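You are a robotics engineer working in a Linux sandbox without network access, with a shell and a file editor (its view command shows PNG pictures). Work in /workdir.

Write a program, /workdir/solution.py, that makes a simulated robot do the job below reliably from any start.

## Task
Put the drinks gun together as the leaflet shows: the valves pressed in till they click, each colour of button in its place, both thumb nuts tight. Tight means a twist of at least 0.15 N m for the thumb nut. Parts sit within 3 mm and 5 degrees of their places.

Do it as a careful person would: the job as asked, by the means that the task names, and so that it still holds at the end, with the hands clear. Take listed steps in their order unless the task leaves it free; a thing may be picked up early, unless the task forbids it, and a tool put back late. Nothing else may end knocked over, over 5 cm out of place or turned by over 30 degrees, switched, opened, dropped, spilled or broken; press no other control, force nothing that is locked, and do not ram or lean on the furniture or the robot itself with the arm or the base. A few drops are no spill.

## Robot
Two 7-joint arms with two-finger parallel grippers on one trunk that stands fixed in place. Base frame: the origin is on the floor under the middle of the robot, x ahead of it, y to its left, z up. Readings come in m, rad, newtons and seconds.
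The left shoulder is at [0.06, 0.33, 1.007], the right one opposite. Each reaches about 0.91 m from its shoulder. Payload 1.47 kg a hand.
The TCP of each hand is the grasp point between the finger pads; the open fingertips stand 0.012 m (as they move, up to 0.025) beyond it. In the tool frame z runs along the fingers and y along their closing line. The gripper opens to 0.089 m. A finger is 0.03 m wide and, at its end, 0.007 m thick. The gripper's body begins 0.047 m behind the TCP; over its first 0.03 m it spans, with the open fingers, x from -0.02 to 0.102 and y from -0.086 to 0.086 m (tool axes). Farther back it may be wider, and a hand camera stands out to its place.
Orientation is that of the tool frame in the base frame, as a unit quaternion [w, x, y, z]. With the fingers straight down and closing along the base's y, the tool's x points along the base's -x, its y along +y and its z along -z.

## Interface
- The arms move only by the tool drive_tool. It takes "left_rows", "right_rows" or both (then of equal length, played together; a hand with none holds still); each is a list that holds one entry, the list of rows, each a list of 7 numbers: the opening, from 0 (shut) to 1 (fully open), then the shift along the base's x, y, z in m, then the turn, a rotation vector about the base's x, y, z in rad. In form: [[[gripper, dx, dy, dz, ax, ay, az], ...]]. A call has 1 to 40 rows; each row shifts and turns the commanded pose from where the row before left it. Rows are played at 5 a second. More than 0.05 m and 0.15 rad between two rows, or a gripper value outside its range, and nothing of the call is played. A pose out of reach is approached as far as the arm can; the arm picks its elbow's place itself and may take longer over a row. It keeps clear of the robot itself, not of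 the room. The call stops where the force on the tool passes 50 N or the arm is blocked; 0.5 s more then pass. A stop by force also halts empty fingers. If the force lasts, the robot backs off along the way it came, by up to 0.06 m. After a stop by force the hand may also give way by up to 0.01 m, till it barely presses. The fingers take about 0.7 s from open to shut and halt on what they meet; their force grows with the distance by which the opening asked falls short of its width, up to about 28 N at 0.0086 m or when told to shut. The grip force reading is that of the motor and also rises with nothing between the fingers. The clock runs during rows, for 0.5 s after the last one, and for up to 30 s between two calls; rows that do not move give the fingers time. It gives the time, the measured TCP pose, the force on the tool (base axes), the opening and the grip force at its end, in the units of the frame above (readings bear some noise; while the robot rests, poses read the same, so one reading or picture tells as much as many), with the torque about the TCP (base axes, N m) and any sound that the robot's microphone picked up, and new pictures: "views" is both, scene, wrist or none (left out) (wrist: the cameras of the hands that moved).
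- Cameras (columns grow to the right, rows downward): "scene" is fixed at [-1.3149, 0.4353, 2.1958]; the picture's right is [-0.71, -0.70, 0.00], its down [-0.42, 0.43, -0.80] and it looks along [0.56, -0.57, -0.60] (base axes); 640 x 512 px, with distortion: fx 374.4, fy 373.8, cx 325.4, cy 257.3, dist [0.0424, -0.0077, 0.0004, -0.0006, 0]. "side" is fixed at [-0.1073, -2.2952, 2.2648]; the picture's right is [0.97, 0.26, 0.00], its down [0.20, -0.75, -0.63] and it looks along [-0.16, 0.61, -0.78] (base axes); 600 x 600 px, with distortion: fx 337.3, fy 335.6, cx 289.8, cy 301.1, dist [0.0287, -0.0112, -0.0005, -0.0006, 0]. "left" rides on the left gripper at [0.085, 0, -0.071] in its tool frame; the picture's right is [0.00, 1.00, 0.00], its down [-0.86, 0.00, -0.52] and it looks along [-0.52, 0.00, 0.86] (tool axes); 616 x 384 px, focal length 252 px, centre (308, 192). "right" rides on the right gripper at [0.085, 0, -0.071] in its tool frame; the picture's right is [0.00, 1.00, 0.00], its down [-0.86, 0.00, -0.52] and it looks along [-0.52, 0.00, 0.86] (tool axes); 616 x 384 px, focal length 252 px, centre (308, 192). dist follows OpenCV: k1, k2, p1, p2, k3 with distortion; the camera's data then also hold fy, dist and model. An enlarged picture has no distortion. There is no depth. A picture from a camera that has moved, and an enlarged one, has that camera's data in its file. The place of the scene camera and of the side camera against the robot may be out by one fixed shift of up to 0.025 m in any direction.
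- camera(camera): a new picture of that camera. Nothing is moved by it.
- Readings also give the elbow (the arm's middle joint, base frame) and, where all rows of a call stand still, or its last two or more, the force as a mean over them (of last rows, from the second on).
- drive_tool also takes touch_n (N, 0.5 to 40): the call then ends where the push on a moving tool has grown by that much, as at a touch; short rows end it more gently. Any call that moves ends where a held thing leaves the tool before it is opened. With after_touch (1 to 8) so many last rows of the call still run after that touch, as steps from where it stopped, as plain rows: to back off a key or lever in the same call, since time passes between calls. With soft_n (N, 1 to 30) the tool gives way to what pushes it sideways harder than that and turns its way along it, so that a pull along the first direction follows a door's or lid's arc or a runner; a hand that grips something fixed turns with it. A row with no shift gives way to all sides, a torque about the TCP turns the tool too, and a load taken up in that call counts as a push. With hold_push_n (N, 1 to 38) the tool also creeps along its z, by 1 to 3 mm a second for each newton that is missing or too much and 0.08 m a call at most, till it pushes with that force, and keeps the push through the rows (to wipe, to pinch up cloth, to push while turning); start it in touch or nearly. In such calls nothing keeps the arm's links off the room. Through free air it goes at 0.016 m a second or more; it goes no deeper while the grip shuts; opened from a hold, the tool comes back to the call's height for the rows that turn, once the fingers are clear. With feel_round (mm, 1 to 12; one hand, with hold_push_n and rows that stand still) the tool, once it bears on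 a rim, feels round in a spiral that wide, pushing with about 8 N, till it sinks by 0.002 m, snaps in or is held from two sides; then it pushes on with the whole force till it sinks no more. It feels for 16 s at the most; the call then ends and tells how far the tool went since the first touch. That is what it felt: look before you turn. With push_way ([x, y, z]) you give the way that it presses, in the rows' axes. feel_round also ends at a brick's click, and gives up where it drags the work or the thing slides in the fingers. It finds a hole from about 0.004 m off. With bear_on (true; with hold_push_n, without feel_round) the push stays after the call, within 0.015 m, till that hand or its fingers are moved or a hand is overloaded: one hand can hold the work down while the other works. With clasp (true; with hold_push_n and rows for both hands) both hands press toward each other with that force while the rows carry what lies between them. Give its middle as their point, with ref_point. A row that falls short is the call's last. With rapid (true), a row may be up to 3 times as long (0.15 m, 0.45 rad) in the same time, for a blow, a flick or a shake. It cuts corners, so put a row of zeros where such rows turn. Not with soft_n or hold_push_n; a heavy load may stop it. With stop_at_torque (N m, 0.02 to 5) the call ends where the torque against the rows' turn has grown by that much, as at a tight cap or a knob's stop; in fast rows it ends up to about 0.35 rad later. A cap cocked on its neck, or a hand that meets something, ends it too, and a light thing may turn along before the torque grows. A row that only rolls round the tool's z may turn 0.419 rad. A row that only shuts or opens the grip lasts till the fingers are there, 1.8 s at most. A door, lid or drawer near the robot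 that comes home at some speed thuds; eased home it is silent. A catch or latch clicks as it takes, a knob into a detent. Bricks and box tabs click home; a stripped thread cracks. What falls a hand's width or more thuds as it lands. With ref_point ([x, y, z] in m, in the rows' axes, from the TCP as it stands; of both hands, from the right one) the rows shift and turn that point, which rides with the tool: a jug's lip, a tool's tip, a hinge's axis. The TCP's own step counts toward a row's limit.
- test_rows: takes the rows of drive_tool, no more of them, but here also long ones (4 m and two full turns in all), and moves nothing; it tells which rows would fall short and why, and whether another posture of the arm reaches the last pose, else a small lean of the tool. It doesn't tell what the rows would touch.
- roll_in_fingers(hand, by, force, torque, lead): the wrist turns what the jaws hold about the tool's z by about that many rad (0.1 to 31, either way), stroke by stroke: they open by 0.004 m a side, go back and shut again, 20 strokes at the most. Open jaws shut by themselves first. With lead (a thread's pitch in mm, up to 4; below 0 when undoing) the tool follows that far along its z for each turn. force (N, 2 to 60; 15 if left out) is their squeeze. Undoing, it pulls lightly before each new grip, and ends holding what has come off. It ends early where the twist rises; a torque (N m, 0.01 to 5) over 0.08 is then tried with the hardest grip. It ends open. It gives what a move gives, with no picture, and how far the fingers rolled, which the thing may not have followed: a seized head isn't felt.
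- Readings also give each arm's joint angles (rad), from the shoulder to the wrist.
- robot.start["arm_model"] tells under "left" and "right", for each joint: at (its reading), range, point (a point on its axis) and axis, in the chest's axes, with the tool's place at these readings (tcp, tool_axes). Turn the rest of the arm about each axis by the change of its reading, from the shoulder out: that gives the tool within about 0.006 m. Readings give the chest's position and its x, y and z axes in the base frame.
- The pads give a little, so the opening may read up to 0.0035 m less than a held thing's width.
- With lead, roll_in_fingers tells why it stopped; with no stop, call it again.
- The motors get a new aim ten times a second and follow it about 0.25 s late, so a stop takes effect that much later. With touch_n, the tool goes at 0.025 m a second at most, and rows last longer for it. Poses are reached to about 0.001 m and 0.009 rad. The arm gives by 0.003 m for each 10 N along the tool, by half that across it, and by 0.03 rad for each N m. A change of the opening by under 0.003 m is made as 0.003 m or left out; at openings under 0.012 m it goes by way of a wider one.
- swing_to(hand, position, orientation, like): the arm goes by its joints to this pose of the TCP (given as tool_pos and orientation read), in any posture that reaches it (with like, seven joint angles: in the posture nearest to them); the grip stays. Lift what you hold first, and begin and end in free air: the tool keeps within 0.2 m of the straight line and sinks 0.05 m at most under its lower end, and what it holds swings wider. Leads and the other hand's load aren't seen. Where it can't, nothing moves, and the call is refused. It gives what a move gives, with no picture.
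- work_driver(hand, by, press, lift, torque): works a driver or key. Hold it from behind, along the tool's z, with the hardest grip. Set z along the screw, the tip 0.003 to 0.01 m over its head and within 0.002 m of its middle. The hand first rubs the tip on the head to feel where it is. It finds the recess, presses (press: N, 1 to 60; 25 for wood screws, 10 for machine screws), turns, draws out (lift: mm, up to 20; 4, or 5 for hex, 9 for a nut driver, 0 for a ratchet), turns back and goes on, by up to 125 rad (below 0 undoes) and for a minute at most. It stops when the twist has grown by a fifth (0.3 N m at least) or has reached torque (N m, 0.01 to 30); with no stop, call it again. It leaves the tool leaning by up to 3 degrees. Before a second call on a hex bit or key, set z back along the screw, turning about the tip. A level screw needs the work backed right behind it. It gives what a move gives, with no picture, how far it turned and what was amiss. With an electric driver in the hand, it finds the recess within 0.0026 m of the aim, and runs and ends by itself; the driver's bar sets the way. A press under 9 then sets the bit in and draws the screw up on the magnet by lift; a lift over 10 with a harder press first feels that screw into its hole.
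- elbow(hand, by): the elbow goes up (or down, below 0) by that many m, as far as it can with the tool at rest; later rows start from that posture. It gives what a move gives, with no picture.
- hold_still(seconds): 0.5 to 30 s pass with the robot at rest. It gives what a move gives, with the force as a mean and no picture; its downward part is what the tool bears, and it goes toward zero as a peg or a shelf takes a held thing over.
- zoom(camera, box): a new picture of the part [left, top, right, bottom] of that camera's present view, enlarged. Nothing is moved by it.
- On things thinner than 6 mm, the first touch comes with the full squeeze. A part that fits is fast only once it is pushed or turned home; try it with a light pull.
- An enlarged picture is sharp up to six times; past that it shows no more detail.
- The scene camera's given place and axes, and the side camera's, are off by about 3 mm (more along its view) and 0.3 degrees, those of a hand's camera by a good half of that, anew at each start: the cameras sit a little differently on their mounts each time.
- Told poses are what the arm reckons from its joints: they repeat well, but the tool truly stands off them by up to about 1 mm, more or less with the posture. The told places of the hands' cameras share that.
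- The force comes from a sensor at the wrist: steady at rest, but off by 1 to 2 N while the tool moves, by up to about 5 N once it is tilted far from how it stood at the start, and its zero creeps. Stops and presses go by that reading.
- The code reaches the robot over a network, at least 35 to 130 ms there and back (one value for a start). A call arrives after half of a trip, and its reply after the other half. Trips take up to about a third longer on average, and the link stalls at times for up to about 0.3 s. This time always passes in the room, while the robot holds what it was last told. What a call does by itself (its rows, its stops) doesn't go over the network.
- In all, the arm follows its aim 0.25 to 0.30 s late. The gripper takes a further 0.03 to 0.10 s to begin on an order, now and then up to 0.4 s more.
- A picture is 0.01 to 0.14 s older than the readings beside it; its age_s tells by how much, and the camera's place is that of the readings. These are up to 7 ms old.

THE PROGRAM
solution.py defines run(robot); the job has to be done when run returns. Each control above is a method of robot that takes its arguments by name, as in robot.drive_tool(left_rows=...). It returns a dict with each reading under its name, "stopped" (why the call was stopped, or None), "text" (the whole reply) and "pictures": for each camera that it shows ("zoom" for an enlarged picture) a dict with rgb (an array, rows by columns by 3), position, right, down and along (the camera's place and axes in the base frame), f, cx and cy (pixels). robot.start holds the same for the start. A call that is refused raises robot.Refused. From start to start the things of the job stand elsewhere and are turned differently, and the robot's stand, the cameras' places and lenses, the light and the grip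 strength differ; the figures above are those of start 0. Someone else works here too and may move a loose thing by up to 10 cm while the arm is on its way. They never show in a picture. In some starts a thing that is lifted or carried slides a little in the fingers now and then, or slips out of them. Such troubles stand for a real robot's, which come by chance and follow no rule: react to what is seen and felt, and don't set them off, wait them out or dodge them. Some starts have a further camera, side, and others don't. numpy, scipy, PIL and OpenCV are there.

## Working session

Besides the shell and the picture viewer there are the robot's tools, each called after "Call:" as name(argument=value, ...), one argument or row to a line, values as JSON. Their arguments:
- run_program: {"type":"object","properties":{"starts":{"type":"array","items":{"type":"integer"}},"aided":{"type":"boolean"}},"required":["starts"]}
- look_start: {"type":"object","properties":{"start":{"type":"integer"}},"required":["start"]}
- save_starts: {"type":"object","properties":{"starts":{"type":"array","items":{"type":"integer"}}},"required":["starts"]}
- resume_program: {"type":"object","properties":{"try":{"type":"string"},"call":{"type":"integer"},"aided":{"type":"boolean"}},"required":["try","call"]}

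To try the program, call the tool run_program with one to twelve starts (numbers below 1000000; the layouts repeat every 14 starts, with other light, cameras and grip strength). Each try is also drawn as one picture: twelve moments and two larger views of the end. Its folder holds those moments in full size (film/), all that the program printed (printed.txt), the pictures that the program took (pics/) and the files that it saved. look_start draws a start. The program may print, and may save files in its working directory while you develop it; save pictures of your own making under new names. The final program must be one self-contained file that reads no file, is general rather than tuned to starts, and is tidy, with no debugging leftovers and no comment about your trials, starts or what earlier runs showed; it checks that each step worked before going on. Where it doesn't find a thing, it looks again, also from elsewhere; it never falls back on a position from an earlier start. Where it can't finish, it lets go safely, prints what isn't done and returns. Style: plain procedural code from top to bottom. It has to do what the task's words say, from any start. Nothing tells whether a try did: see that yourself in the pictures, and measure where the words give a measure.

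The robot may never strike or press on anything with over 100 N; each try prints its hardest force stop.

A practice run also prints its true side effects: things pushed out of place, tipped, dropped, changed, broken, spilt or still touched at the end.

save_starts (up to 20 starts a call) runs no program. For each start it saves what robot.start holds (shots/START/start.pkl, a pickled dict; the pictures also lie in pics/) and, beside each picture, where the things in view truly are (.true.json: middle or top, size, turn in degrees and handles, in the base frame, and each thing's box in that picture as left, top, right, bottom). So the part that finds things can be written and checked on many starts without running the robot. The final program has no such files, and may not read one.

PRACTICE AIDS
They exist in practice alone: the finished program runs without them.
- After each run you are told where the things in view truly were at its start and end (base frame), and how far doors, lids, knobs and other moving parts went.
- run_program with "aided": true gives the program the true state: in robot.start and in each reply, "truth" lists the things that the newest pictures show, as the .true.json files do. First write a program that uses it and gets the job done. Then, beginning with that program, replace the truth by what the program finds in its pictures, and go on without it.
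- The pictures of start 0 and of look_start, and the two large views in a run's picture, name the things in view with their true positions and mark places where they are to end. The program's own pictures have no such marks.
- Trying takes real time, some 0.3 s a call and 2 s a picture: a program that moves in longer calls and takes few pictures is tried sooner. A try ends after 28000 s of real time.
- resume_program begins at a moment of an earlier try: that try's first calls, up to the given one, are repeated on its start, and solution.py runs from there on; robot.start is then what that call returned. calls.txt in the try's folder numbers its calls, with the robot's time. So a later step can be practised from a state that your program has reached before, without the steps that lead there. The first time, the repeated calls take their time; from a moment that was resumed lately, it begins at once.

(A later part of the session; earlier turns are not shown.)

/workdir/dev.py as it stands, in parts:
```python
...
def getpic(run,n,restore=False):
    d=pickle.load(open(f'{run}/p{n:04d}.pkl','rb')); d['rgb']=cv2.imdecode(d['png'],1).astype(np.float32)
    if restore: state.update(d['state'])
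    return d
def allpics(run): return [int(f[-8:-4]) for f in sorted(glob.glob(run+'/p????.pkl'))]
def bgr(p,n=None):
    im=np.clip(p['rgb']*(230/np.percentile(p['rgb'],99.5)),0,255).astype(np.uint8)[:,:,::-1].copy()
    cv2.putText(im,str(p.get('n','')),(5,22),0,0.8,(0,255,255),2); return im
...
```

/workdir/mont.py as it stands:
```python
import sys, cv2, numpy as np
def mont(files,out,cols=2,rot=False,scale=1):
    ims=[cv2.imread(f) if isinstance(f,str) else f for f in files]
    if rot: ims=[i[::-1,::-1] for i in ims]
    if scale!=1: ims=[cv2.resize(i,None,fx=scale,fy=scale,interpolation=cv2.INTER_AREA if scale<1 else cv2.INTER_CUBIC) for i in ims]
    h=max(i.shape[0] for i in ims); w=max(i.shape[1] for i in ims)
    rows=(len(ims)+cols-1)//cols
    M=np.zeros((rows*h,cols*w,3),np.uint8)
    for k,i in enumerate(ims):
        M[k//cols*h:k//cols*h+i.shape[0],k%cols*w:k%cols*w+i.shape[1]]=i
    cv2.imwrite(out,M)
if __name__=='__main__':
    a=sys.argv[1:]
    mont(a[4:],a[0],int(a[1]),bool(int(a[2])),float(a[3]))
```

Call:
run_program(
  starts=[0,1,2,3,4,5,6,8,10,11],
  aided=true,
)

```text
start 0: the program ran to its end; ended at 552 s after 384 calls; force stops 0; side effects: none; picture: runs/031_start0/film.png
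truly, at the start (base frame, m): red button middle [0.535, -0.042, 0.738], turned -108.0 degrees; yellow button middle [0.514, -0.13, 0.738], turned -64.0 degrees; green button middle [0.626, -0.137, 0.738], turned -82.0 degrees; orange button middle [0.672, -0.19, 0.738], turned -81.0 degrees; white button middle [0.63, -0.049, 0.738], turned -108.0 degrees; blue button middle [0.564, -0.119, 0.738], turned -62.0 degrees; retainer plate middle [0.774, 0.139, 0.744], turned -87.0 degrees; face plate middle [0.744, -0.095, 0.747], turned -112.0 degrees; valve cartridge middle [0.568, 0.19, 0.749], turned -107.0 degrees; valve cartridge middle [0.556, 0.15, 0.749], turned -107.0 degrees; valve cartridge middle [0.544, 0.11, 0.749], turned -107.0 degrees; valve cartridge middle [0.609, 0.178, 0.749], turned -107.0 degrees; valve cartridge middle [0.597, 0.138, 0.749], turned -107.0 degrees; valve cartridge middle [0.584, 0.098, 0.749], turned -107.0 degrees; thumb nut middle [0.68, 0.097, 0.741], turned -66.0 degrees; thumb nut middle [0.716, -0.183, 0.741], turned -116.0 degrees
truly, at the end (base frame, m): red button middle [0.535, -0.042, 0.738], turned -108.0 degrees; yellow button middle [0.514, -0.13, 0.738], turned -64.0 degrees; green button middle [0.626, -0.137, 0.738], turned -82.0 degrees; orange button middle [0.675, -0.199, 0.738], turned -85.0 degrees; white button middle [0.608, -0.074, 0.738], turned -100.0 degrees; blue button middle [0.564, -0.119, 0.738], turned -62.0 degrees; retainer plate middle [0.755, 0.016, 0.806], turned -90.0 degrees; face plate middle [0.755, 0.016, 0.814], turned 90.0 degrees; valve cartridge middle [0.568, 0.19, 0.749], turned -107.0 degrees; valve cartridge middle [0.556, 0.15, 0.749], turned -107.0 degrees; valve cartridge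 middle [0.544, 0.11, 0.749], turned -107.0 degrees; valve cartridge middle [0.609, 0.178, 0.749], turned -107.0 degrees; valve cartridge middle [0.597, 0.138, 0.749], turned -107.0 degrees; valve cartridge middle [0.584, 0.098, 0.749], turned -107.0 degrees; thumb nut middle [0.68, 0.097, 0.741], turned -66.0 degrees; thumb nut middle [0.716, -0.184, 0.741], turned -119.0 degrees
ok retainer 108
FAILED face plate 381

start 1: the program ran to its end; ended at 279 s after 201 calls; force stops 0; side effects: none; picture: runs/031_start1/film.png
truly, at the start (base frame, m): red button middle [0.705, -0.169, 0.738], turned -97.0 degrees; yellow button middle [0.527, -0.107, 0.738], turned -92.0 degrees; green button middle [0.517, -0.002, 0.738], turned -107.0 degrees; orange button middle [0.578, -0.195, 0.738], turned -115.0 degrees; white button middle [0.619, -0.088, 0.738], turned -60.0 degrees; blue button middle [0.564, -0.144, 0.738], turned -98.0 degrees; retainer plate middle [0.688, 0.116, 0.744], turned -80.0 degrees; face plate middle [0.734, -0.084, 0.747], turned -90.0 degrees; valve cartridge middle [0.542, 0.187, 0.749], turned -97.0 degrees; valve cartridge middle [0.537, 0.145, 0.749], turned -97.0 degrees; valve cartridge middle [0.532, 0.104, 0.749], turned -97.0 degrees; valve cartridge middle [0.583, 0.182, 0.749], turned -97.0 degrees; valve cartridge middle [0.579, 0.141, 0.749], turned -97.0 degrees; valve cartridge middle [0.574, 0.099, 0.749], turned -97.0 degrees; thumb nut middle [0.791, 0.103, 0.741], turned -96.0 degrees; thumb nut middle [0.78, -0.159, 0.741], turned -109.0 degrees
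truly, at the end (base frame, m): red button middle [0.705, -0.169, 0.738], turned -97.0 degrees; yellow button middle [0.527, -0.107, 0.738], turned -92.0 degrees; green button middle [0.517, -0.002, 0.738], turned -107.0 degrees; orange button middle [0.578, -0.195, 0.738], turned -115.0 degrees; white button middle [0.619, -0.088, 0.738], turned -60.0 degrees; blue button middle [0.564, -0.144, 0.738], turned -98.0 degrees; retainer plate middle [0.755, 0.014, 0.806], turned -90.0 degrees; face plate middle [0.755, 0.015, 0.814], turned -90.0 degrees; valve cartridge middle [0.542, 0.187, 0.749], turned -97.0 degrees; valve cartridge middle [0.537, 0.145, 0.749], turned -97.0 degrees; valve cartridge middle [0.532, 0.104, 0.749], turned -97.0 degrees; valve cartridge middle [0.583, 0.182, 0.749], turned -97.0 degrees; valve cartridge middle [0.579, 0.141, 0.749], turned -97.0 degrees; valve cartridge middle [0.574, 0.099, 0.749], turned -97.0 degrees; thumb nut middle [0.791, 0.103, 0.741], turned -96.0 degrees; thumb nut middle [0.78, -0.159, 0.741], turned -109.0 degrees
ok retainer 122
ok face plate 199

start 2: the program ran to its end; ended at 185 s after 156 calls; force stops 0; side effects: none; picture: runs/031_start2/film.png
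truly, at the start (base frame, m): red button middle [0.649, -0.148, 0.738], turned -98.0 degrees; yellow button middle [0.566, -0.196, 0.738], turned -73.0 degrees; green button middle [0.606, -0.048, 0.738], turned -119.0 degrees; orange button middle [0.554, -0.078, 0.738], turned -68.0 degrees; white button middle [0.638, -0.108, 0.738], turned -73.0 degrees; blue button middle [0.697, -0.11, 0.738], turned -84.0 degrees; retainer plate middle [0.719, 0.118, 0.744], turned -88.0 degrees; face plate middle [0.792, -0.116, 0.747], turned -91.0 degrees; valve cartridge middle [0.528, 0.203, 0.749], turned -63.0 degrees; valve cartridge middle [0.547, 0.166, 0.749], turned -63.0 degrees; valve cartridge middle [0.566, 0.129, 0.749], turned -63.0 degrees; valve cartridge middle [0.565, 0.222, 0.749], turned -63.0 degrees; valve cartridge middle [0.584, 0.185, 0.749], turned -63.0 degrees; valve cartridge middle [0.603, 0.148, 0.749], turned -63.0 degrees; thumb nut middle [0.685, 0.235, 0.741], turned -69.0 degrees; thumb nut middle [0.811, -0.186, 0.741], turned -57.0 degrees
truly, at the end (base frame, m): red button middle [0.649, -0.148, 0.738], turned -98.0 degrees; yellow button middle [0.566, -0.196, 0.738], turned -73.0 degrees; green button middle [0.606, -0.048, 0.738], turned -119.0 degrees; orange button middle [0.554, -0.078, 0.738], turned -68.0 degrees; white button middle [0.638, -0.108, 0.738], turned -73.0 degrees; blue button middle [0.697, -0.11, 0.738], turned -84.0 degrees; retainer plate middle [0.755, 0.014, 0.806], turned -90.0 degrees; face plate middle [0.755, 0.014, 0.814], turned -90.0 degrees; valve cartridge middle [0.528, 0.203, 0.749], turned -63.0 degrees; valve cartridge middle [0.547, 0.166, 0.749], turned -63.0 degrees; valve cartridge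 middle [0.566, 0.129, 0.749], turned -63.0 degrees; valve cartridge middle [0.565, 0.222, 0.749], turned -63.0 degrees; valve cartridge middle [0.584, 0.185, 0.749], turned -63.0 degrees; valve cartridge middle [0.603, 0.148, 0.749], turned -63.0 degrees; thumb nut middle [0.685, 0.235, 0.741], turned -69.0 degrees; thumb nut middle [0.811, -0.186, 0.741], turned -57.0 degrees
ok retainer 93
ok face plate 154

start 3: the program ran to its end; ended at 503 s after 378 calls; force stops 0; side effects: none; picture: runs/031_start3/film.png
truly, at the start (base frame, m): red button middle [0.583, -0.043, 0.738], turned -66.0 degrees; yellow button middle [0.51, -0.148, 0.738], turned -100.0 degrees; green button middle [0.653, -0.144, 0.738], turned -87.0 degrees; orange button middle [0.55, -0.12, 0.738], turned -106.0 degrees; white button middle [0.673, -0.041, 0.738], turned -73.0 degrees; blue button middle [0.601, -0.137, 0.738], turned -106.0 degrees; retainer plate middle [0.783, 0.126, 0.744], turned -82.0 degrees; face plate middle [0.772, -0.093, 0.747], turned -98.0 degrees; valve cartridge middle [0.626, 0.238, 0.749], turned -88.0 degrees; valve cartridge middle [0.628, 0.196, 0.749], turned -88.0 degrees; valve cartridge middle [0.629, 0.154, 0.749], turned -88.0 degrees; valve cartridge middle [0.668, 0.239, 0.749], turned -88.0 degrees; valve cartridge middle [0.67, 0.198, 0.749], turned -88.0 degrees; valve cartridge middle [0.671, 0.156, 0.749], turned -88.0 degrees; thumb nut middle [0.77, 0.232, 0.741], turned -78.0 degrees; thumb nut middle [0.7, -0.177, 0.741], turned -79.0 degrees
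truly, at the end (base frame, m): red button middle [0.583, -0.043, 0.738], turned -66.0 degrees; yellow button middle [0.51, -0.148, 0.738], turned -100.0 degrees; green button middle [0.653, -0.144, 0.738], turned -87.0 degrees; orange button middle [0.55, -0.12, 0.738], turned -106.0 degrees; white button middle [0.673, -0.041, 0.738], turned -73.0 degrees; blue button middle [0.601, -0.137, 0.738], turned -106.0 degrees; retainer plate middle [0.756, 0.015, 0.806], turned -89.0 degrees; face plate middle [0.756, 0.015, 0.814], turned -89.0 degrees; valve cartridge middle [0.626, 0.238, 0.749], turned -88.0 degrees; valve cartridge middle [0.628, 0.196, 0.749], turned -88.0 degrees; valve cartridge middle [0.629, 0.154, 0.749], turned -88.0 degrees; valve cartridge middle [0.668, 0.239, 0.749], turned -88.0 degrees; valve cartridge middle [0.67, 0.198, 0.749], turned -88.0 degrees; valve cartridge middle [0.671, 0.156, 0.749], turned -88.0 degrees; thumb nut middle [0.77, 0.232, 0.741], turned -78.0 degrees; thumb nut middle [0.7, -0.177, 0.741], turned -79.0 degrees
ok retainer 103
ok face plate 376

start 4: the program ran to its end; ended at 511 s after 369 calls; force stops 0; side effects: none; picture: runs/031_start4/film.png
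truly, at the start (base frame, m): red button middle [0.675, -0.129, 0.738], turned -101.0 degrees; yellow button middle [0.591, -0.173, 0.738], turned -111.0 degrees; green button middle [0.683, -0.07, 0.738], turned -80.0 degrees; orange button middle [0.526, -0.086, 0.738], turned -100.0 degrees; white button middle [0.625, -0.057, 0.738], turned -117.0 degrees; blue button middle [0.655, -0.174, 0.738], turned -74.0 degrees; retainer plate middle [0.755, 0.132, 0.744], turned -87.0 degrees; face plate middle [0.782, -0.103, 0.747], turned -74.0 degrees; valve cartridge middle [0.592, 0.214, 0.749], turned -85.0 degrees; valve cartridge middle [0.595, 0.172, 0.749], turned -85.0 degrees; valve cartridge middle [0.598, 0.13, 0.749], turned -85.0 degrees; valve cartridge middle [0.633, 0.217, 0.749], turned -85.0 degrees; valve cartridge middle [0.637, 0.175, 0.749], turned -85.0 degrees; valve cartridge middle [0.64, 0.133, 0.749], turned -85.0 degrees; thumb nut middle [0.748, 0.214, 0.741], turned -94.0 degrees; thumb nut middle [0.77, -0.194, 0.741], turned -82.0 degrees
truly, at the end (base frame, m): red button middle [0.675, -0.129, 0.738], turned -101.0 degrees; yellow button middle [0.591, -0.173, 0.738], turned -111.0 degrees; green button middle [0.683, -0.07, 0.738], turned -80.0 degrees; orange button middle [0.526, -0.086, 0.738], turned -100.0 degrees; white button middle [0.625, -0.057, 0.738], turned -117.0 degrees; blue button middle [0.655, -0.174, 0.738], turned -74.0 degrees; retainer plate middle [0.756, 0.014, 0.806], turned -90.0 degrees; face plate middle [0.755, 0.014, 0.814], turned -90.0 degrees; valve cartridge middle [0.592, 0.214, 0.749], turned -85.0 degrees; valve cartridge middle [0.595, 0.172, 0.749], turned -85.0 degrees; valve cartridge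 middle [0.598, 0.13, 0.749], turned -85.0 degrees; valve cartridge middle [0.633, 0.217, 0.749], turned -85.0 degrees; valve cartridge middle [0.637, 0.175, 0.749], turned -85.0 degrees; valve cartridge middle [0.64, 0.133, 0.749], turned -85.0 degrees; thumb nut middle [0.748, 0.214, 0.741], turned -94.0 degrees; thumb nut middle [0.77, -0.194, 0.741], turned -82.0 degrees
ok retainer 149
ok face plate 367

start 5: the program ran to its end; ended at 709 s after 455 calls; force stops 0; side effects: none; picture: runs/031_start5/film.png
truly, at the start (base frame, m): red button middle [0.539, -0.062, 0.738], turned -67.0 degrees; yellow button middle [0.656, -0.143, 0.738], turned -73.0 degrees; green button middle [0.589, -0.084, 0.738], turned -102.0 degrees; orange button middle [0.524, -0.146, 0.738], turned -122.0 degrees; white button middle [0.651, -0.094, 0.738], turned -73.0 degrees; blue button middle [0.7, -0.04, 0.738], turned -95.0 degrees; retainer plate middle [0.718, 0.123, 0.744], turned -103.0 degrees; face plate middle [0.746, -0.113, 0.747], turned -90.0 degrees; valve cartridge middle [0.569, 0.199, 0.749], turned -102.0 degrees; valve cartridge middle [0.56, 0.158, 0.749], turned -102.0 degrees; valve cartridge middle [0.551, 0.116, 0.749], turned -102.0 degrees; valve cartridge middle [0.61, 0.19, 0.749], turned -102.0 degrees; valve cartridge middle [0.601, 0.149, 0.749], turned -102.0 degrees; valve cartridge middle [0.592, 0.108, 0.749], turned -102.0 degrees; thumb nut middle [0.749, 0.207, 0.741], turned -89.0 degrees; thumb nut middle [0.705, -0.186, 0.741], turned -100.0 degrees
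truly, at the end (base frame, m): 
FAILED retainer 452

start 6: the program ran to its end; ended at 193 s after 159 calls; force stops 0; side effects: none; picture: runs/031_start6/film.png
truly, at the start (base frame, m): red button middle [0.54, -0.076, 0.738], turned -81.0 degrees; yellow button middle [0.562, -0.189, 0.738], turned -56.0 degrees; green button middle [0.586, -0.093, 0.738], turned -77.0 degrees; orange button middle [0.632, -0.189, 0.738], turned -69.0 degrees; white button middle [0.652, -0.096, 0.738], turned -73.0 degrees; blue button middle [0.578, -0.131, 0.738], turned -92.0 degrees; retainer plate middle [0.694, 0.118, 0.744], turned -75.0 degrees; face plate middle [0.759, -0.097, 0.747], turned -89.0 degrees; valve cartridge middle [0.522, 0.196, 0.749], turned -81.0 degrees; valve cartridge middle [0.528, 0.155, 0.749], turned -81.0 degrees; valve cartridge middle [0.535, 0.113, 0.749], turned -81.0 degrees; valve cartridge middle [0.563, 0.203, 0.749], turned -81.0 degrees; valve cartridge middle [0.57, 0.162, 0.749], turned -81.0 degrees; valve cartridge middle [0.577, 0.12, 0.749], turned -81.0 degrees; thumb nut middle [0.665, 0.206, 0.741], turned -120.0 degrees; thumb nut middle [0.756, -0.167, 0.741], turned -109.0 degrees
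truly, at the end (base frame, m): red button middle [0.54, -0.076, 0.738], turned -81.0 degrees; yellow button middle [0.562, -0.189, 0.738], turned -56.0 degrees; green button middle [0.586, -0.093, 0.738], turned -77.0 degrees; orange button middle [0.632, -0.189, 0.738], turned -69.0 degrees; white button middle [0.652, -0.096, 0.738], turned -73.0 degrees; blue button middle [0.578, -0.131, 0.738], turned -92.0 degrees; retainer plate middle [0.755, 0.015, 0.806], turned -90.0 degrees; face plate middle [0.755, 0.016, 0.814], turned -90.0 degrees; valve cartridge middle [0.522, 0.196, 0.749], turned -81.0 degrees; valve cartridge middle [0.535, 0.113, 0.749], turned -81.0 degrees; valve cartridge middle [0.563, 0.203, 0.749], turned -81.0 degrees; valve cartridge middle [0.57, 0.162, 0.749], turned -81.0 degrees; valve cartridge middle [0.577, 0.12, 0.749], turned -81.0 degrees; thumb nut middle [0.665, 0.206, 0.741], turned -120.0 degrees; thumb nut middle [0.756, -0.167, 0.741], turned -109.0 degrees; shipping label middle [0.698, 0.355, 0.805], turned -90.0 degrees
ok retainer 99
ok face plate 157

start 8: the program ran to its end; ended at 200 s after 167 calls; force stops 0; side effects: none; picture: runs/031_start8/film.png
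truly, at the start (base frame, m): red button middle [0.689, -0.184, 0.738], turned -68.0 degrees; yellow button middle [0.543, -0.092, 0.738], turned -108.0 degrees; green button middle [0.668, -0.146, 0.738], turned -92.0 degrees; orange button middle [0.607, -0.175, 0.738], turned -98.0 degrees; white button middle [0.631, -0.053, 0.738], turned -95.0 degrees; blue button middle [0.641, -0.102, 0.738], turned -97.0 degrees; retainer plate middle [0.761, 0.114, 0.744], turned -78.0 degrees; face plate middle [0.778, -0.088, 0.747], turned -74.0 degrees; valve cartridge middle [0.577, 0.226, 0.749], turned -75.0 degrees; valve cartridge middle [0.588, 0.185, 0.749], turned -75.0 degrees; valve cartridge middle [0.599, 0.145, 0.749], turned -75.0 degrees; valve cartridge middle [0.618, 0.237, 0.749], turned -75.0 degrees; valve cartridge middle [0.629, 0.196, 0.749], turned -75.0 degrees; valve cartridge middle [0.64, 0.156, 0.749], turned -75.0 degrees; thumb nut middle [0.711, 0.193, 0.741], turned -101.0 degrees; thumb nut middle [0.729, -0.162, 0.741], turned -92.0 degrees
truly, at the end (base frame, m): red button middle [0.689, -0.184, 0.738], turned -68.0 degrees; yellow button middle [0.543, -0.092, 0.738], turned -108.0 degrees; green button middle [0.668, -0.146, 0.738], turned -92.0 degrees; orange button middle [0.607, -0.175, 0.738], turned -98.0 degrees; white button middle [0.631, -0.053, 0.738], turned -95.0 degrees; blue button middle [0.641, -0.102, 0.738], turned -97.0 degrees; retainer plate middle [0.755, 0.015, 0.806], turned -90.0 degrees; face plate middle [0.755, 0.015, 0.814], turned -89.0 degrees; valve cartridge middle [0.577, 0.226, 0.749], turned -75.0 degrees; valve cartridge middle [0.588, 0.185, 0.749], turned -75.0 degrees; valve cartridge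 middle [0.599, 0.145, 0.749], turned -75.0 degrees; valve cartridge middle [0.618, 0.237, 0.749], turned -75.0 degrees; valve cartridge middle [0.629, 0.196, 0.749], turned -75.0 degrees; valve cartridge middle [0.64, 0.156, 0.749], turned -75.0 degrees; thumb nut middle [0.711, 0.193, 0.741], turned -101.0 degrees; thumb nut middle [0.729, -0.162, 0.741], turned -92.0 degrees
ok retainer 94
ok face plate 165

start 10: the program ran to its end; ended at 176 s after 154 calls; force stops 0; side effects: none; picture: runs/031_start10/film.png
truly, at the start (base frame, m): red button middle [0.636, -0.136, 0.738], turned -111.0 degrees; yellow button middle [0.51, -0.053, 0.738], turned -83.0 degrees; green button middle [0.602, -0.043, 0.738], turned -57.0 degrees; orange button middle [0.529, -0.159, 0.738], turned -63.0 degrees; white button middle [0.644, -0.076, 0.738], turned -103.0 degrees; blue button middle [0.677, -0.201, 0.738], turned -90.0 degrees; retainer plate middle [0.774, 0.114, 0.744], turned -92.0 degrees; face plate middle [0.759, -0.088, 0.747], turned -101.0 degrees; valve cartridge middle [0.614, 0.178, 0.749], turned -82.0 degrees; valve cartridge middle [0.62, 0.137, 0.749], turned -82.0 degrees; valve cartridge middle [0.626, 0.095, 0.749], turned -82.0 degrees; valve cartridge middle [0.656, 0.184, 0.749], turned -82.0 degrees; valve cartridge middle [0.662, 0.143, 0.749], turned -82.0 degrees; valve cartridge middle [0.668, 0.101, 0.749], turned -82.0 degrees; thumb nut middle [0.767, 0.243, 0.741], turned -88.0 degrees; thumb nut middle [0.723, -0.191, 0.741], turned -85.0 degrees
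truly, at the end (base frame, m): red button middle [0.636, -0.136, 0.738], turned -111.0 degrees; yellow button middle [0.51, -0.053, 0.738], turned -83.0 degrees; green button middle [0.602, -0.043, 0.738], turned -57.0 degrees; orange button middle [0.529, -0.159, 0.738], turned -63.0 degrees; white button middle [0.644, -0.076, 0.738], turned -103.0 degrees; blue button middle [0.677, -0.201, 0.738], turned -90.0 degrees; retainer plate middle [0.755, 0.015, 0.806], turned -90.0 degrees; face plate middle [0.755, 0.014, 0.814], turned -90.0 degrees; valve cartridge middle [0.614, 0.178, 0.749], turned -82.0 degrees; valve cartridge middle [0.62, 0.137, 0.749], turned -82.0 degrees; valve cartridge middle [0.626, 0.095, 0.749], turned -82.0 degrees; valve cartridge middle [0.656, 0.184, 0.749], turned -82.0 degrees; valve cartridge middle [0.662, 0.143, 0.749], turned -82.0 degrees; valve cartridge middle [0.668, 0.101, 0.749], turned -82.0 degrees; thumb nut middle [0.767, 0.243, 0.741], turned -88.0 degrees; thumb nut middle [0.723, -0.191, 0.741], turned -85.0 degrees
ok retainer 93
ok face plate 152

start 11: the program ran to its end; ended at 249 s after 183 calls; force stops 0; side effects: none; picture: runs/031_start11/film.png
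truly, at the start (base frame, m): red button middle [0.552, -0.097, 0.738], turned -79.0 degrees; yellow button middle [0.526, -0.17, 0.738], turned -94.0 degrees; green button middle [0.518, 0.027, 0.738], turned -111.0 degrees; orange button middle [0.631, -0.196, 0.738], turned -66.0 degrees; white button middle [0.628, -0.053, 0.738], turned -95.0 degrees; blue button middle [0.586, -0.146, 0.738], turned -118.0 degrees; retainer plate middle [0.782, 0.118, 0.744], turned -77.0 degrees; face plate middle [0.756, -0.102, 0.747], turned -74.0 degrees; valve cartridge middle [0.577, 0.22, 0.749], turned -115.0 degrees; valve cartridge middle [0.559, 0.182, 0.749], turned -115.0 degrees; valve cartridge middle [0.541, 0.144, 0.749], turned -115.0 degrees; valve cartridge middle [0.615, 0.202, 0.749], turned -115.0 degrees; valve cartridge middle [0.597, 0.164, 0.749], turned -115.0 degrees; valve cartridge middle [0.579, 0.126, 0.749], turned -115.0 degrees; thumb nut middle [0.677, 0.113, 0.741], turned -98.0 degrees; thumb nut middle [0.725, -0.193, 0.741], turned -99.0 degrees
truly, at the end (base frame, m): red button middle [0.552, -0.097, 0.738], turned -79.0 degrees; yellow button middle [0.526, -0.17, 0.738], turned -94.0 degrees; green button middle [0.518, 0.027, 0.738], turned -111.0 degrees; orange button middle [0.631, -0.196, 0.738], turned -66.0 degrees; white button middle [0.628, -0.053, 0.738], turned -95.0 degrees; blue button middle [0.586, -0.146, 0.738], turned -118.0 degrees; retainer plate middle [0.756, 0.014, 0.806], turned -90.0 degrees; face plate middle [0.756, 0.015, 0.814], turned -90.0 degrees; valve cartridge middle [0.577, 0.22, 0.749], turned -115.0 degrees; valve cartridge middle [0.559, 0.182, 0.749], turned -115.0 degrees; valve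 cartridge middle [0.541, 0.144, 0.749], turned -115.0 degrees; valve cartridge middle [0.615, 0.202, 0.749], turned -115.0 degrees; valve cartridge middle [0.597, 0.164, 0.749], turned -115.0 degrees; valve cartridge middle [0.579, 0.126, 0.749], turned -115.0 degrees; thumb nut middle [0.677, 0.113, 0.741], turned -98.0 degrees; thumb nut middle [0.725, -0.193, 0.741], turned -99.0 degrees
ok retainer 118
ok face plate 181
```

```bash
cd /workdir && for s in 0 1 2 3 4 5 6 8 10 11; do echo "== $s"; ./L runs/031_start$s | grep -E "DROP|TROUBLE|SWEEP|locate|FAILED|PLAN|TRUTH|gun height" | awk '!/locate/ || $(NF-3)>0.45' | sed -E 's/(locate [a-z ]+)\[[^]]*\] /\1/; s/TRUTH.*(retain\[[^]]*\][^ ]*).*(face p\[[^]]*\][^ ]*).*/T \1 \2/; s/ yaws.*//; s/ yaw .*//; s/retainer/R/; s/face plate/F/; s/TROUBLE/!/' | grep -v dropped | cut -c1-110 | tr '\n' ';' | cut -c1-2300; echo; done
```

```text
== 0
[13] gun height right 801.947 1.579 0.0;[35] PLAN R left cost 5.452 0.073 (0.65, 0, 0, 0);[42] gun height left 803.526 0.2 0.0;[57] DROP R 0 5;[91] locate R [753.65 14.96 806.13] [0. 0. 1.] 0.786 gap -0.264 False;[92] T retain[0.754, 0.015, 0.806]t0y-90.0 face p[0.744, -0.095, 0.747]t0y-112.0;[109] PLAN F left cost 6.659 0.284 (0.55, 0, 0.16, 0);[120] DROP F 4 10;[149] locate F [699.89 -60.31 732.98] [-0.07 -0.06 1. ] 0.608 gap -6.714 False;[155] locate F [699.67 -60.31 737.52] [-0.08 -0.28 0.96] 0.553 gap -6.822 False;[167] locate F [699.44 -60.62 733.89] [-0.04 -0.01 1. ] 0.614 gap -4.843 False;[193] locate F [700.59 -61.51 734.47] [-0. -0. 1.] 0.594 gap -4.861 False;[219] locate F [699.51 -60.64 734.01] [-0.05 -0.04 1. ] 0.614 gap -4.857 False;[225] locate F [700.3 -60.22 732.55] [-0.07 -0.08 0.99] 0.626 gap -7.091 False;[243] locate F [700.16 -60.54 732.44] [-0.07 -0.03 1. ] 0.599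 gap -7.214 False;[262] T retain[0.755, 0.015, 0.806]t0y-90.0 face p[0.701, -0.061, 0.738]t177y69.0;[262] SWEEP F right 27.522 [-22.5 -38.97 0. ] 0.003;[270] gun height right 803.526 0.2 0.0;[287] locate F [675.63 -93.74 731.57] [-0.05 -0.01 1. ] 0.558 gap -7.159 False;[288] PLAN F right cost 9.767 2.387 (0.65, 0, 0, np.float64(0.0033));[309] ! F it is not in its place;[334] locate F [754.08 15.67 808.99] [-0.09 0. 1. ] 0.588 gap -2.733 False;[335] T retain[0.755, 0.015, 0.806]t0y-90.0 face p[0.755, 0.015, 0.814]t180y90.0;[344] ! F it is not in its place;[369] locate F [754.26 15.53 809.79] [-0.07 0.01 1. ] 0.597 gap -2.446 False;[370] T retain[0.755, 0.016, 0.806]t0y-90.0 face p[0.755, 0.016, 0.814]t180y90.0;[380] ! F it is not in its place;[381] FAILED F;

== 1
[13] gun height left 803.124 1.802 0.0;[33] PLAN R left cost 3.474 0.224 (0.65, 0, -0.08, 0);[44] DROP R 3 9;[71] locate R [755.21 15. 801.52] [-0.04 -0.06 1. ] 0.52 gap -8.121 False;[77] locate R [755.74 13.9 802.88] [-0. -0.05 1. ] 0.522 gap -5.405 False;[83] locate R [712.81 83.42 742.53] [ 0.03 -0.31 0.95] 0.812 gap -0.542 False;[84] T retain[0.712, 0.083, 0.742]t18y-88.0 face p[0.734, -0.084, 0.747]t0y-90.0;[84] SWEEP R left 23.407 [-30. 51.96 0. ] 0.003;[97] locate R [694.25 119.2 744.62] [-0. 0. 1.] 0.825 gap -1.624 False;[98] PLAN R left cost 1.45 0.072 (0.65, 0, 0, 0);[123] PLAN F left cost 7.913 2.644 (0.65, 0, 0.16, 0);[131] DROP F 2 8;[158] locate F [740.41 -56.76 748.83] [-0. 0. 1.] 0.729 gap 0.365 False;[159] T retain[0.755, 0.014, 0.806]t0y-90.0 face p[0.74, -0.057, 0.747]t0y-91.0;[159] SWEEP F left 24.061 [-22.5 -38.97 0. ] 0.003;[172] locate F [722.51 -89.7 747.84] [-0. 0. 1.] 0.674 gap -0.916 False;[173] PLAN F left cost 3.855 0.192 (0.75, 0, 0.08, 0);

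== 2
[13] gun height right 801.611 1.715 0.0;[33] PLAN R right cost 3.986 0.22 (0.75, 0, -0.08, 0);[46] DROP R 0 5;[78] locate R [754.67 15.08 805.27] [-0. 0. 1.] 0.786 gap -1.112 False;[79] T retain[0.755, 0.014, 0.806]t0y-90.0 face p[0.792, -0.116, 0.747]t0y-91.0;[94] PLAN F right cost 1.082 0.063 (0.65, 0, 0, 0);[107] DROP F 1 5;[139] locate F [754.72 14.46 813.87] [-0. -0. 1.] 0.697 gap 0.179 False;[140] T retain[0.755, 0.014, 0.806]t0y-90.0 face p[0.755, 0.014, 0.814]t0y-90.0;

== 3
[13] gun height right 802.254 1.072 0.0;[35] PLAN R left cost 7.408 0.162 (0.65, 0, -0.08, 0);[42] gun height left 803.326 0.4 0.0;[58] DROP R 2 8;[87] locate R [755.02 14.4 806.43] [ 0. -0. 1.] 0.763 gap 0.253 False;[88] T retain[0.755, 0.015, 0.806]t0y-89.0 face p[0.772, -0.093, 0.747]t0y-98.0;[104] PLAN F left cost 7.164 3.423 (0.65, 0, 0.08, 0);[115] DROP F 4 10;[144] locate F [747.73 -66.03 742.44] [-0.08 0.02 1. ] 0.705 gap -4.986 False;[150] locate F [747.98 -66.59 742.83] [-0.07 -0.01 1. ] 0.701 gap -4.925 False;[156] locate F [747.59 -66.06 742.4 ] [-0.07 0.01 1. ] 0.72 gap -4.972 False;[162] locate F [747.57 -65.92 742.92] [-0.07 -0.01 1. ] 0.701 gap -4.782 False;[168] locate F [757.14 -9.17 791.21] [-0.01 0.8 0.6 ] 0.505 gap -13.834 False;[174] locate F [748.35 -66.2 744.33] [-0.25 -0.07 0.97] 0.46 gap -6.871 False;[180] locate F [747.88 -66.07 742.25] [-0.06 -0.01 1. ] 0.738 gap -4.985 False;[214] locate F [747.51 -66.37 742.87] [-0.08 0.02 1. ] 0.705 gap -4.838 False;[220] locate F [747.61 -66.2 742.75] [-0.08 0.01 1. ] 0.733 gap -4.936 False;[226] locate F [747.92 -65.46 742.38] [-0.02 -0.19 0.98] 0.618 gap -4.967 False;[232] locate F [747.99 -66.13 742.28] [-0.06 -0. 1. ] 0.713 gap -4.977 False;[244] locate F [747.41 -66.56 743.09] [-0.06 0.03 1. ] 0.699 gap -4.498 False;[250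] locate F [747.56 -66.02 742.53] [-0.09 0.02 1. ] 0.743 gap -4.985 False;[256] locate F [747.86 -66.1 741.78] [-0.07 0. 1. ] 0.751 gap -4.997 False;[257] T retain[0.755, 0.015, 0.806]t0y-89.0 face p[0.748, -0.066, 0.743]t4y-72.0;[257] SWEEP F right 28.605 [ 22.5 -38.97 0. ] 0.003;[270] locate F [768.34 -97.54 743.4 ] [-0.07 0. 1. ] 0.698 gap -4.716 False;[271] PLAN F right cost 1.649 0.0 (0.65, 0, 0, 0);[296] ! F it does not sit in its place;[321] locate F [754.74 14.32 814.72] [ 0. -0. 1.] 0.627 gap 0.593 False;[322] T retain[0.756, 0.015, 0.806]t0y-89.0 face p[0.756, 0.015, 0.814]t0y-89.0;[336] ! F it does not sit in its place;[361] locate F [754.99 14.6 814.05] [0. 0. 1.] 0.622 gap 0.04 False;[362] T retain[0.756, 0.015, 0.806]t0y-89.0 face p[0.756, 0.015, 0.814]t0y-89.0;

== 4
[13] gun height right 803.6 0.726 0.0;[33] PLAN R right cost 4.496 2.501 (0.75, 0, 0, 0);[44] DROP R 3 9;[71] locate R [755.45 15.73 802.87] [ 0.01 -0.06 1. ] 0.536 gap -5.283 False;[77] locate R [754.13 16.99 801.54] [-0.05 -0.06 1. ] 0.53 gap -7.971 False;[83] locate R [753.99 87.37 741.36] [ 0.01 -0.31 0.95] 0.711 gap -1.458 False;[84] T retain[0.754, 0.085, 0.741]t18y-87.0 face p[0.782, -0.103, 0.747]t0y-74.0;[84] SWEEP R left 39.044 [22.5 38.97 0. ] 0.003;[95] gun height left 804.326 -0.5 0.0;[112] locate R [775.24 115.24 741.65] [ 0.01 -0.36 0.93] 0.805 gap -4.102 False;[112] SWEEP R left 23.922 [-22.5 38.97 0. ] 0.003;[125] locate R [758.8 136.99 740.55] [ 0.01 -0.32 0.95] 0.803 gap -4.98 False;[126] PLAN R left cost 11.397 3.568 (0.45, 0, -0.16, 0);[152] PLAN F right cost 5.024 0.001 (0.65, 0, 0, 0);[162] ! F the part slipped out of the fingers;[188] locate F [ 781.63 -100.42 747.61] [0. 0. 1.] 0.76 gap -0.898 False;[189] T retain[0.756, 0.014, 0.806]t0y-90.0 face p[0.781, -0.102, 0.747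]t0y-74.0;[190] PLAN F right cost 1.024 0.001 (0.65, 0, 0, 0);[201] DROP F 0 6;[228] locate F [ 772.39 -120.88 744.46] [-0.07 -0.02 1. ] 0.784 gap -4.717 False;[234] locate F [ 772.02 -120.36 743.72] [-0.05 -0.18 0.98] 0.682 gap -4.557 False;[240] locate F [ 772.08 -120.83 744.28] [-0.08 -0.01 1. ] 0.804 gap -4.989 False;[246] locate F [ 772.39 -120.37 744.22] [-0.22 -0.16 0.96] 0.523 gap -9.633 False;[252] locate F [ 772.02 -120.79 743.84] [-0.08 -0.01 1. ] 0.816 gap -4.966 False;[264] locate F [763.83 24.26 769.21] [-0. 0.64 0.77] 0.5 gap -13.997 False;[270] locate F [ 772.12 -121. 744.35] [-0.07 -0.01 1. ] 0.771 gap -4.96 False;[298] locate F [ 771.93 -121.23 744.74] [-0.07 -0.02 1. ] 0.779 gap -4.735 False;[304] locate F [ 772.04 -121.36 744.58] [-0.08 0.01 1. ] 0.795 gap -4.617 False;[310] locate F [ 771.91 -121.25 744.35] [-0.07 -0.01 1. ] 0.795 gap -4.675 False;[316] locate F [ 772.24 -120.91 744.15] [-0.03 -0.17 0.98] 0.67 gap -4.702 False;[322] locate F [ 772.36 -121.89 743.92] [-0.1 0.22 0.97] 0.628 gap -4.887 False;[328] locate F [ 771.83 -121.2 744.04] [-0.07 -0.01 1. ] 0.779 gap -4.636 False;[334] locate F [ 771.83 -121.1 744.2 ] [-0.08 -0.02 1. ] 0.779 gap -4.661 False;[341] T retain[0.756, 0.014, 0.806]t0y-90.0 face p[0.772, -0.123, 0.744]t4y-83.0;[342] PL

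== 5
[13] gun height right 801.95 2.076 0.0;[33] PLAN R right cost 3.891 1.271 (0.75, 0, 0, 0);[44] DROP R 6 12;[74] locate R [742.59 118.21 744.4 ] [-0.1 0.02 0.99] 0.849 gap -4.483 False;[80] locate R [755.21 13.72 802.1 ] [ 0.01 -0.06 1. ] 0.538 gap -5.909 False;[86] locate R [754.37 13.3 802.03] [-0. -0.07 1. ] 0.538 gap -5.6 False;[92] locate R [743.1 117.4 743.48] [-0.11 0.02 0.99] 0.862 gap -4.782 False;[98] locate R [743.05 117.25 743.9 ] [-0.05 0.18 0.98] 0.767 gap -4.49 False;[104] locate R [755.31 14.24 801.65] [ 0.01 -0.06 1. ] 0.52 gap -6.113 False;[142] locate R [742.33 117.99 742.56] [-0.1 0.02 0.99] 0.843 gap -4.79 False;[148] locate R [753.68 14.01 801.85] [-0.06 -0.05 1. ] 0.562 gap -7.643 False;[156] locate R [742.34 117.77 743.93] [-0.1 0.02 0.99] 0.833 gap -4.969 False;[162] locate R [743.04 117.17 743.49] [-0.11 0.02 0.99] 0.854 gap -4.592 False;[168] locate R [742.61 117.22 746.41] [0.06 0.09 0.99] 0.595 gap -1.857 False;[169] T retain[0.743, 0.117, 0.744]t174y75.0 face p[0.746, -0.113, 0.747]t0y-90.0;[170] PLAN R left cost 2.187 0.183 (0.65, 0, 0, 0);[176] gun height left 804.026 -0.6 0.0;[186] ! R the fingers did not shut on it;[214] locate R [734.97 94.51 742.4 ] [-0.1 0.01 0.99] 0.813 gap -4.485 False;[220] locate R [754.03 14.45 801.05] [ 0. -0.06 1. ] 0.573 gap -6.388 False;[226] locate R [754.45 14.72 801.59] [ 0.01 -0.06 1. ] 0.561 gap -6.201 False;[234] locate R [756.14 23.29 784.42] [-0. -0.65 0.76] 0.539 gap -12.251 False;[240] locate R [735.75 93.84 743.82] [-0.13 -0.12 0.98] 0.764 gap -3.348 False;[241] T retain[0.736, 0.094, 0.744]t174y75.0 face p[0.746, -0.113, 0.747]t0y-90.0;[241] SWEEP R left 22.19 [ 0. 30. 0.] 0.003;[254] locate R [737.7 105.08 743.64] [-0.11 0.02 0.99] 0.859 gap -4.837 False;[255] PLAN R left cost 5.197 1.35 (0.75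, 0, -0.08, 0);[264] ! R the fingers did not shut on it;[292] locate R [730.54 82.82 739.53] [-0.13 -0.12 0.98] 0.828 gap -4.961 False;[298] locate R [753.96 14.33 801.21] [-0.01 -0.06 1. ] 0.571 gap -6.624 False;[304] locate R [753.54 15.61 800.19] [-0.01 0.04 1. ] 0.572 gap -7.491 False;[312] locate R [755.91 23.31 784.63] [-0. -0.64 0.76] 0.547 gap -12.027 False;[318] locate R [753.93 15.84 799.66] [-0.04 -0.05 1. ] 0.473 gap -9.141 False;[324] locate R [754.36 13.64 803.05] [-0.01 -0.07 1. ] 0.

== 6
[13] gun height left 801.241 2.385 0.0;[33] PLAN R left cost 4.254 0.377 (0.65, 0, -0.08, 0);[44] DROP R 0 6;[71] locate R [693.4 115.06 743.35] [-0. 0. 1.] 0.857 gap -1.574 False;[72] T retain[0.694, 0.115, 0.744]t0y-77.0 face p[0.759, -0.097, 0.747]t0y-89.0;[73] PLAN R left cost 3.918 0.237 (0.55, 0, -0.08, 0);[100] PLAN F left cost 4.568 0.905 (0.75, 0, 0.08, 0);[110] DROP F 0 5;[142] locate F [754.51 15.7 813.03] [-0. 0. 1.] 0.724 gap -0.743 False;[143] T retain[0.755, 0.015, 0.806]t0y-90.0 face p[0.755, 0.016, 0.814]t0y-90.0;

== 8
[13] gun height left 801.01 2.516 0.0;[33] PLAN R left cost 26.309 16.61 (0.45, 0.01, -0.16, 0);[47] DROP R 0 5;[79] locate R [755. 14.14 804.5 ] [-0. 0. 1.] 0.814 gap -1.778 False;[80] T retain[0.755, 0.015, 0.806]t0y-90.0 face p[0.778, -0.088, 0.747]t0y-74.0;[97] PLAN F right cost 5.025 0.002 (0.65, 0, 0, 0);[104] gun height right 803.526 0.1 0.0;[119] DROP F 3 9;[148] locate F [754.8 13.87 812.63] [ 0. -0. 1.] 0.737 gap -1.521 False;[149] T retain[0.755, 0.015, 0.806]t0y-90.0 face p[0.755, 0.015, 0.814]t0y-89.0;

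== 10
[13] gun height left 801.034 2.192 0.0;[33] PLAN R left cost 6.229 0.301 (0.65, 0, -0.16, 0);[46] DROP R 1 5;[78] locate R [753.98 14.36 805.19] [-0. 0. 1.] 0.824 gap -0.93 False;[79] T retain[0.755, 0.015, 0.806]t0y-90.0 face p[0.759, -0.088, 0.747]t0y-101.0;[94] PLAN F left cost 11.007 2.391 (0.75, 0, 0.24, 0);[105] DROP F 9 13;[137] locate F [755.01 13.85 813.19] [-0. 0. 1.] 0.725 gap -0.525 False;[138] T retain[0.755, 0.015, 0.806]t0y-90.0 face p[0.755, 0.014, 0.814]t0y-90.0;

== 11
[13] gun height right 801.84 1.587 0.0;[35] PLAN R left cost 12.058 0.857 (0.45, 0, -0.16, 0);[42] gun height left 803.426 -0.0 0.0;[54] DROP R 0 6;[83] locate R [778.15 116.17 743.53] [-0. -0. 1.] 0.877 gap -1.345 False;[84] T retain[0.779, 0.116, 0.744]t0y-80.0 face p[0.756, -0.102, 0.747]t0y-74.0;[87] PLAN R left cost 14.494 0.795 (0.45, 0.01, -0.16, 0);[121] PLAN F right cost 5.02 0.001 (0.65, 0, 0, 0);[135] DROP F 0 5;[167] locate F [754.86 15.23 813.52] [-0. 0. 1.] 0.732 gap -0.661 False;[168] T retain[0.756, 0.014, 0.806]t0y-90.0 face p[0.756, 0.015, 0.814]t0y-90.0;
```

```bash
cd /workdir && ./L runs/031_start5 | awk -F'[][]' '$2>=256 && $2<=265' | grep -v test | cut -c1-190; ./L runs/031_start3 | grep -E "seated|\] gun \[" | tail -6; python3 - <<'E'
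from dev import *
ims=[]
for s,n in ((0,333),(0,148),(3,295),(5,253),(5,261),(4,124)):
    r=f'runs/031_start{s}'; n=min(allpics(r),key=lambda m:abs(m-n)); ims.append(bgr(getpic(r,n)))
mont(ims,'pics/m.png',3,False,1.0)
E
```

```text
[257] drive l 4 t 385.0 [692.8 14.6 889.5] F [0.5, 0.56, -0.13] M [-0.07, -0.01, -0.03] w 88.8 0.0 
[258] gun [0.04 0.45 0. ] 0.001 0.762 [755.25 14.86 804.03]
[260] drive l 7 t 387.8 [727.8 109. 842.7] F [0.59, 1.18, -0.26] M [-0.14, -0.02, -0.13] w 62.7 0.1 
[261] measure retainer [-0.47 0.4 0. ] [737.5 105.42 744.85] 0.778
[262] drive l 2 t 389.2 [726.7 109.6 807.5] F [0.7, 1.2, -0.1] M [-0.14, 0.06, -0.15] w 62.7 0.3 
[263] drive l 9 {'touch_n': 5} t 391.7 [727.1 109.4 768.2] F [0.5, 1.1, 0.0] M [-0.13, 0.04, -0.14] w 62.7 0.0 
[264] drive l 1 t 393.5 [727.6 108.6 769.5] F [0.36, 1.15, 1.15] M [-0.09, 0.01, -0.08] w 9.9 3.2 stopped in row 1 (left hand): the held thing left the tool; the commanded pose is now the me
[264] TROUBLE retainer the fingers did not shut on it
[265] drive l 1 t 394.6 [728. 108.5 771.4] F [0.54, 1.04, -0.1] M [-0.11, 0.07, -0.13] w 16.0 0.0 
[325] gun [-0.88 -1.03 0. ] 0.0 0.441 [757.12 13.35 803.33]
[336] gun [0.6 0.83 0. ] 0.0 0.446 [757.72 14.19 803.33]
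[336] seated face plate [-2.76 0.66 0. ] 0.646
[365] gun [-0.37 -0.47 0. ] 0.0 0.435 [757.34 13.72 803.33]
[376] gun [0.79 0.71 0. ] 0.0 0.452 [758.13 14.43 803.33]
[376] seated face plate [-2.52 -0.28 0. ] 0.655
```

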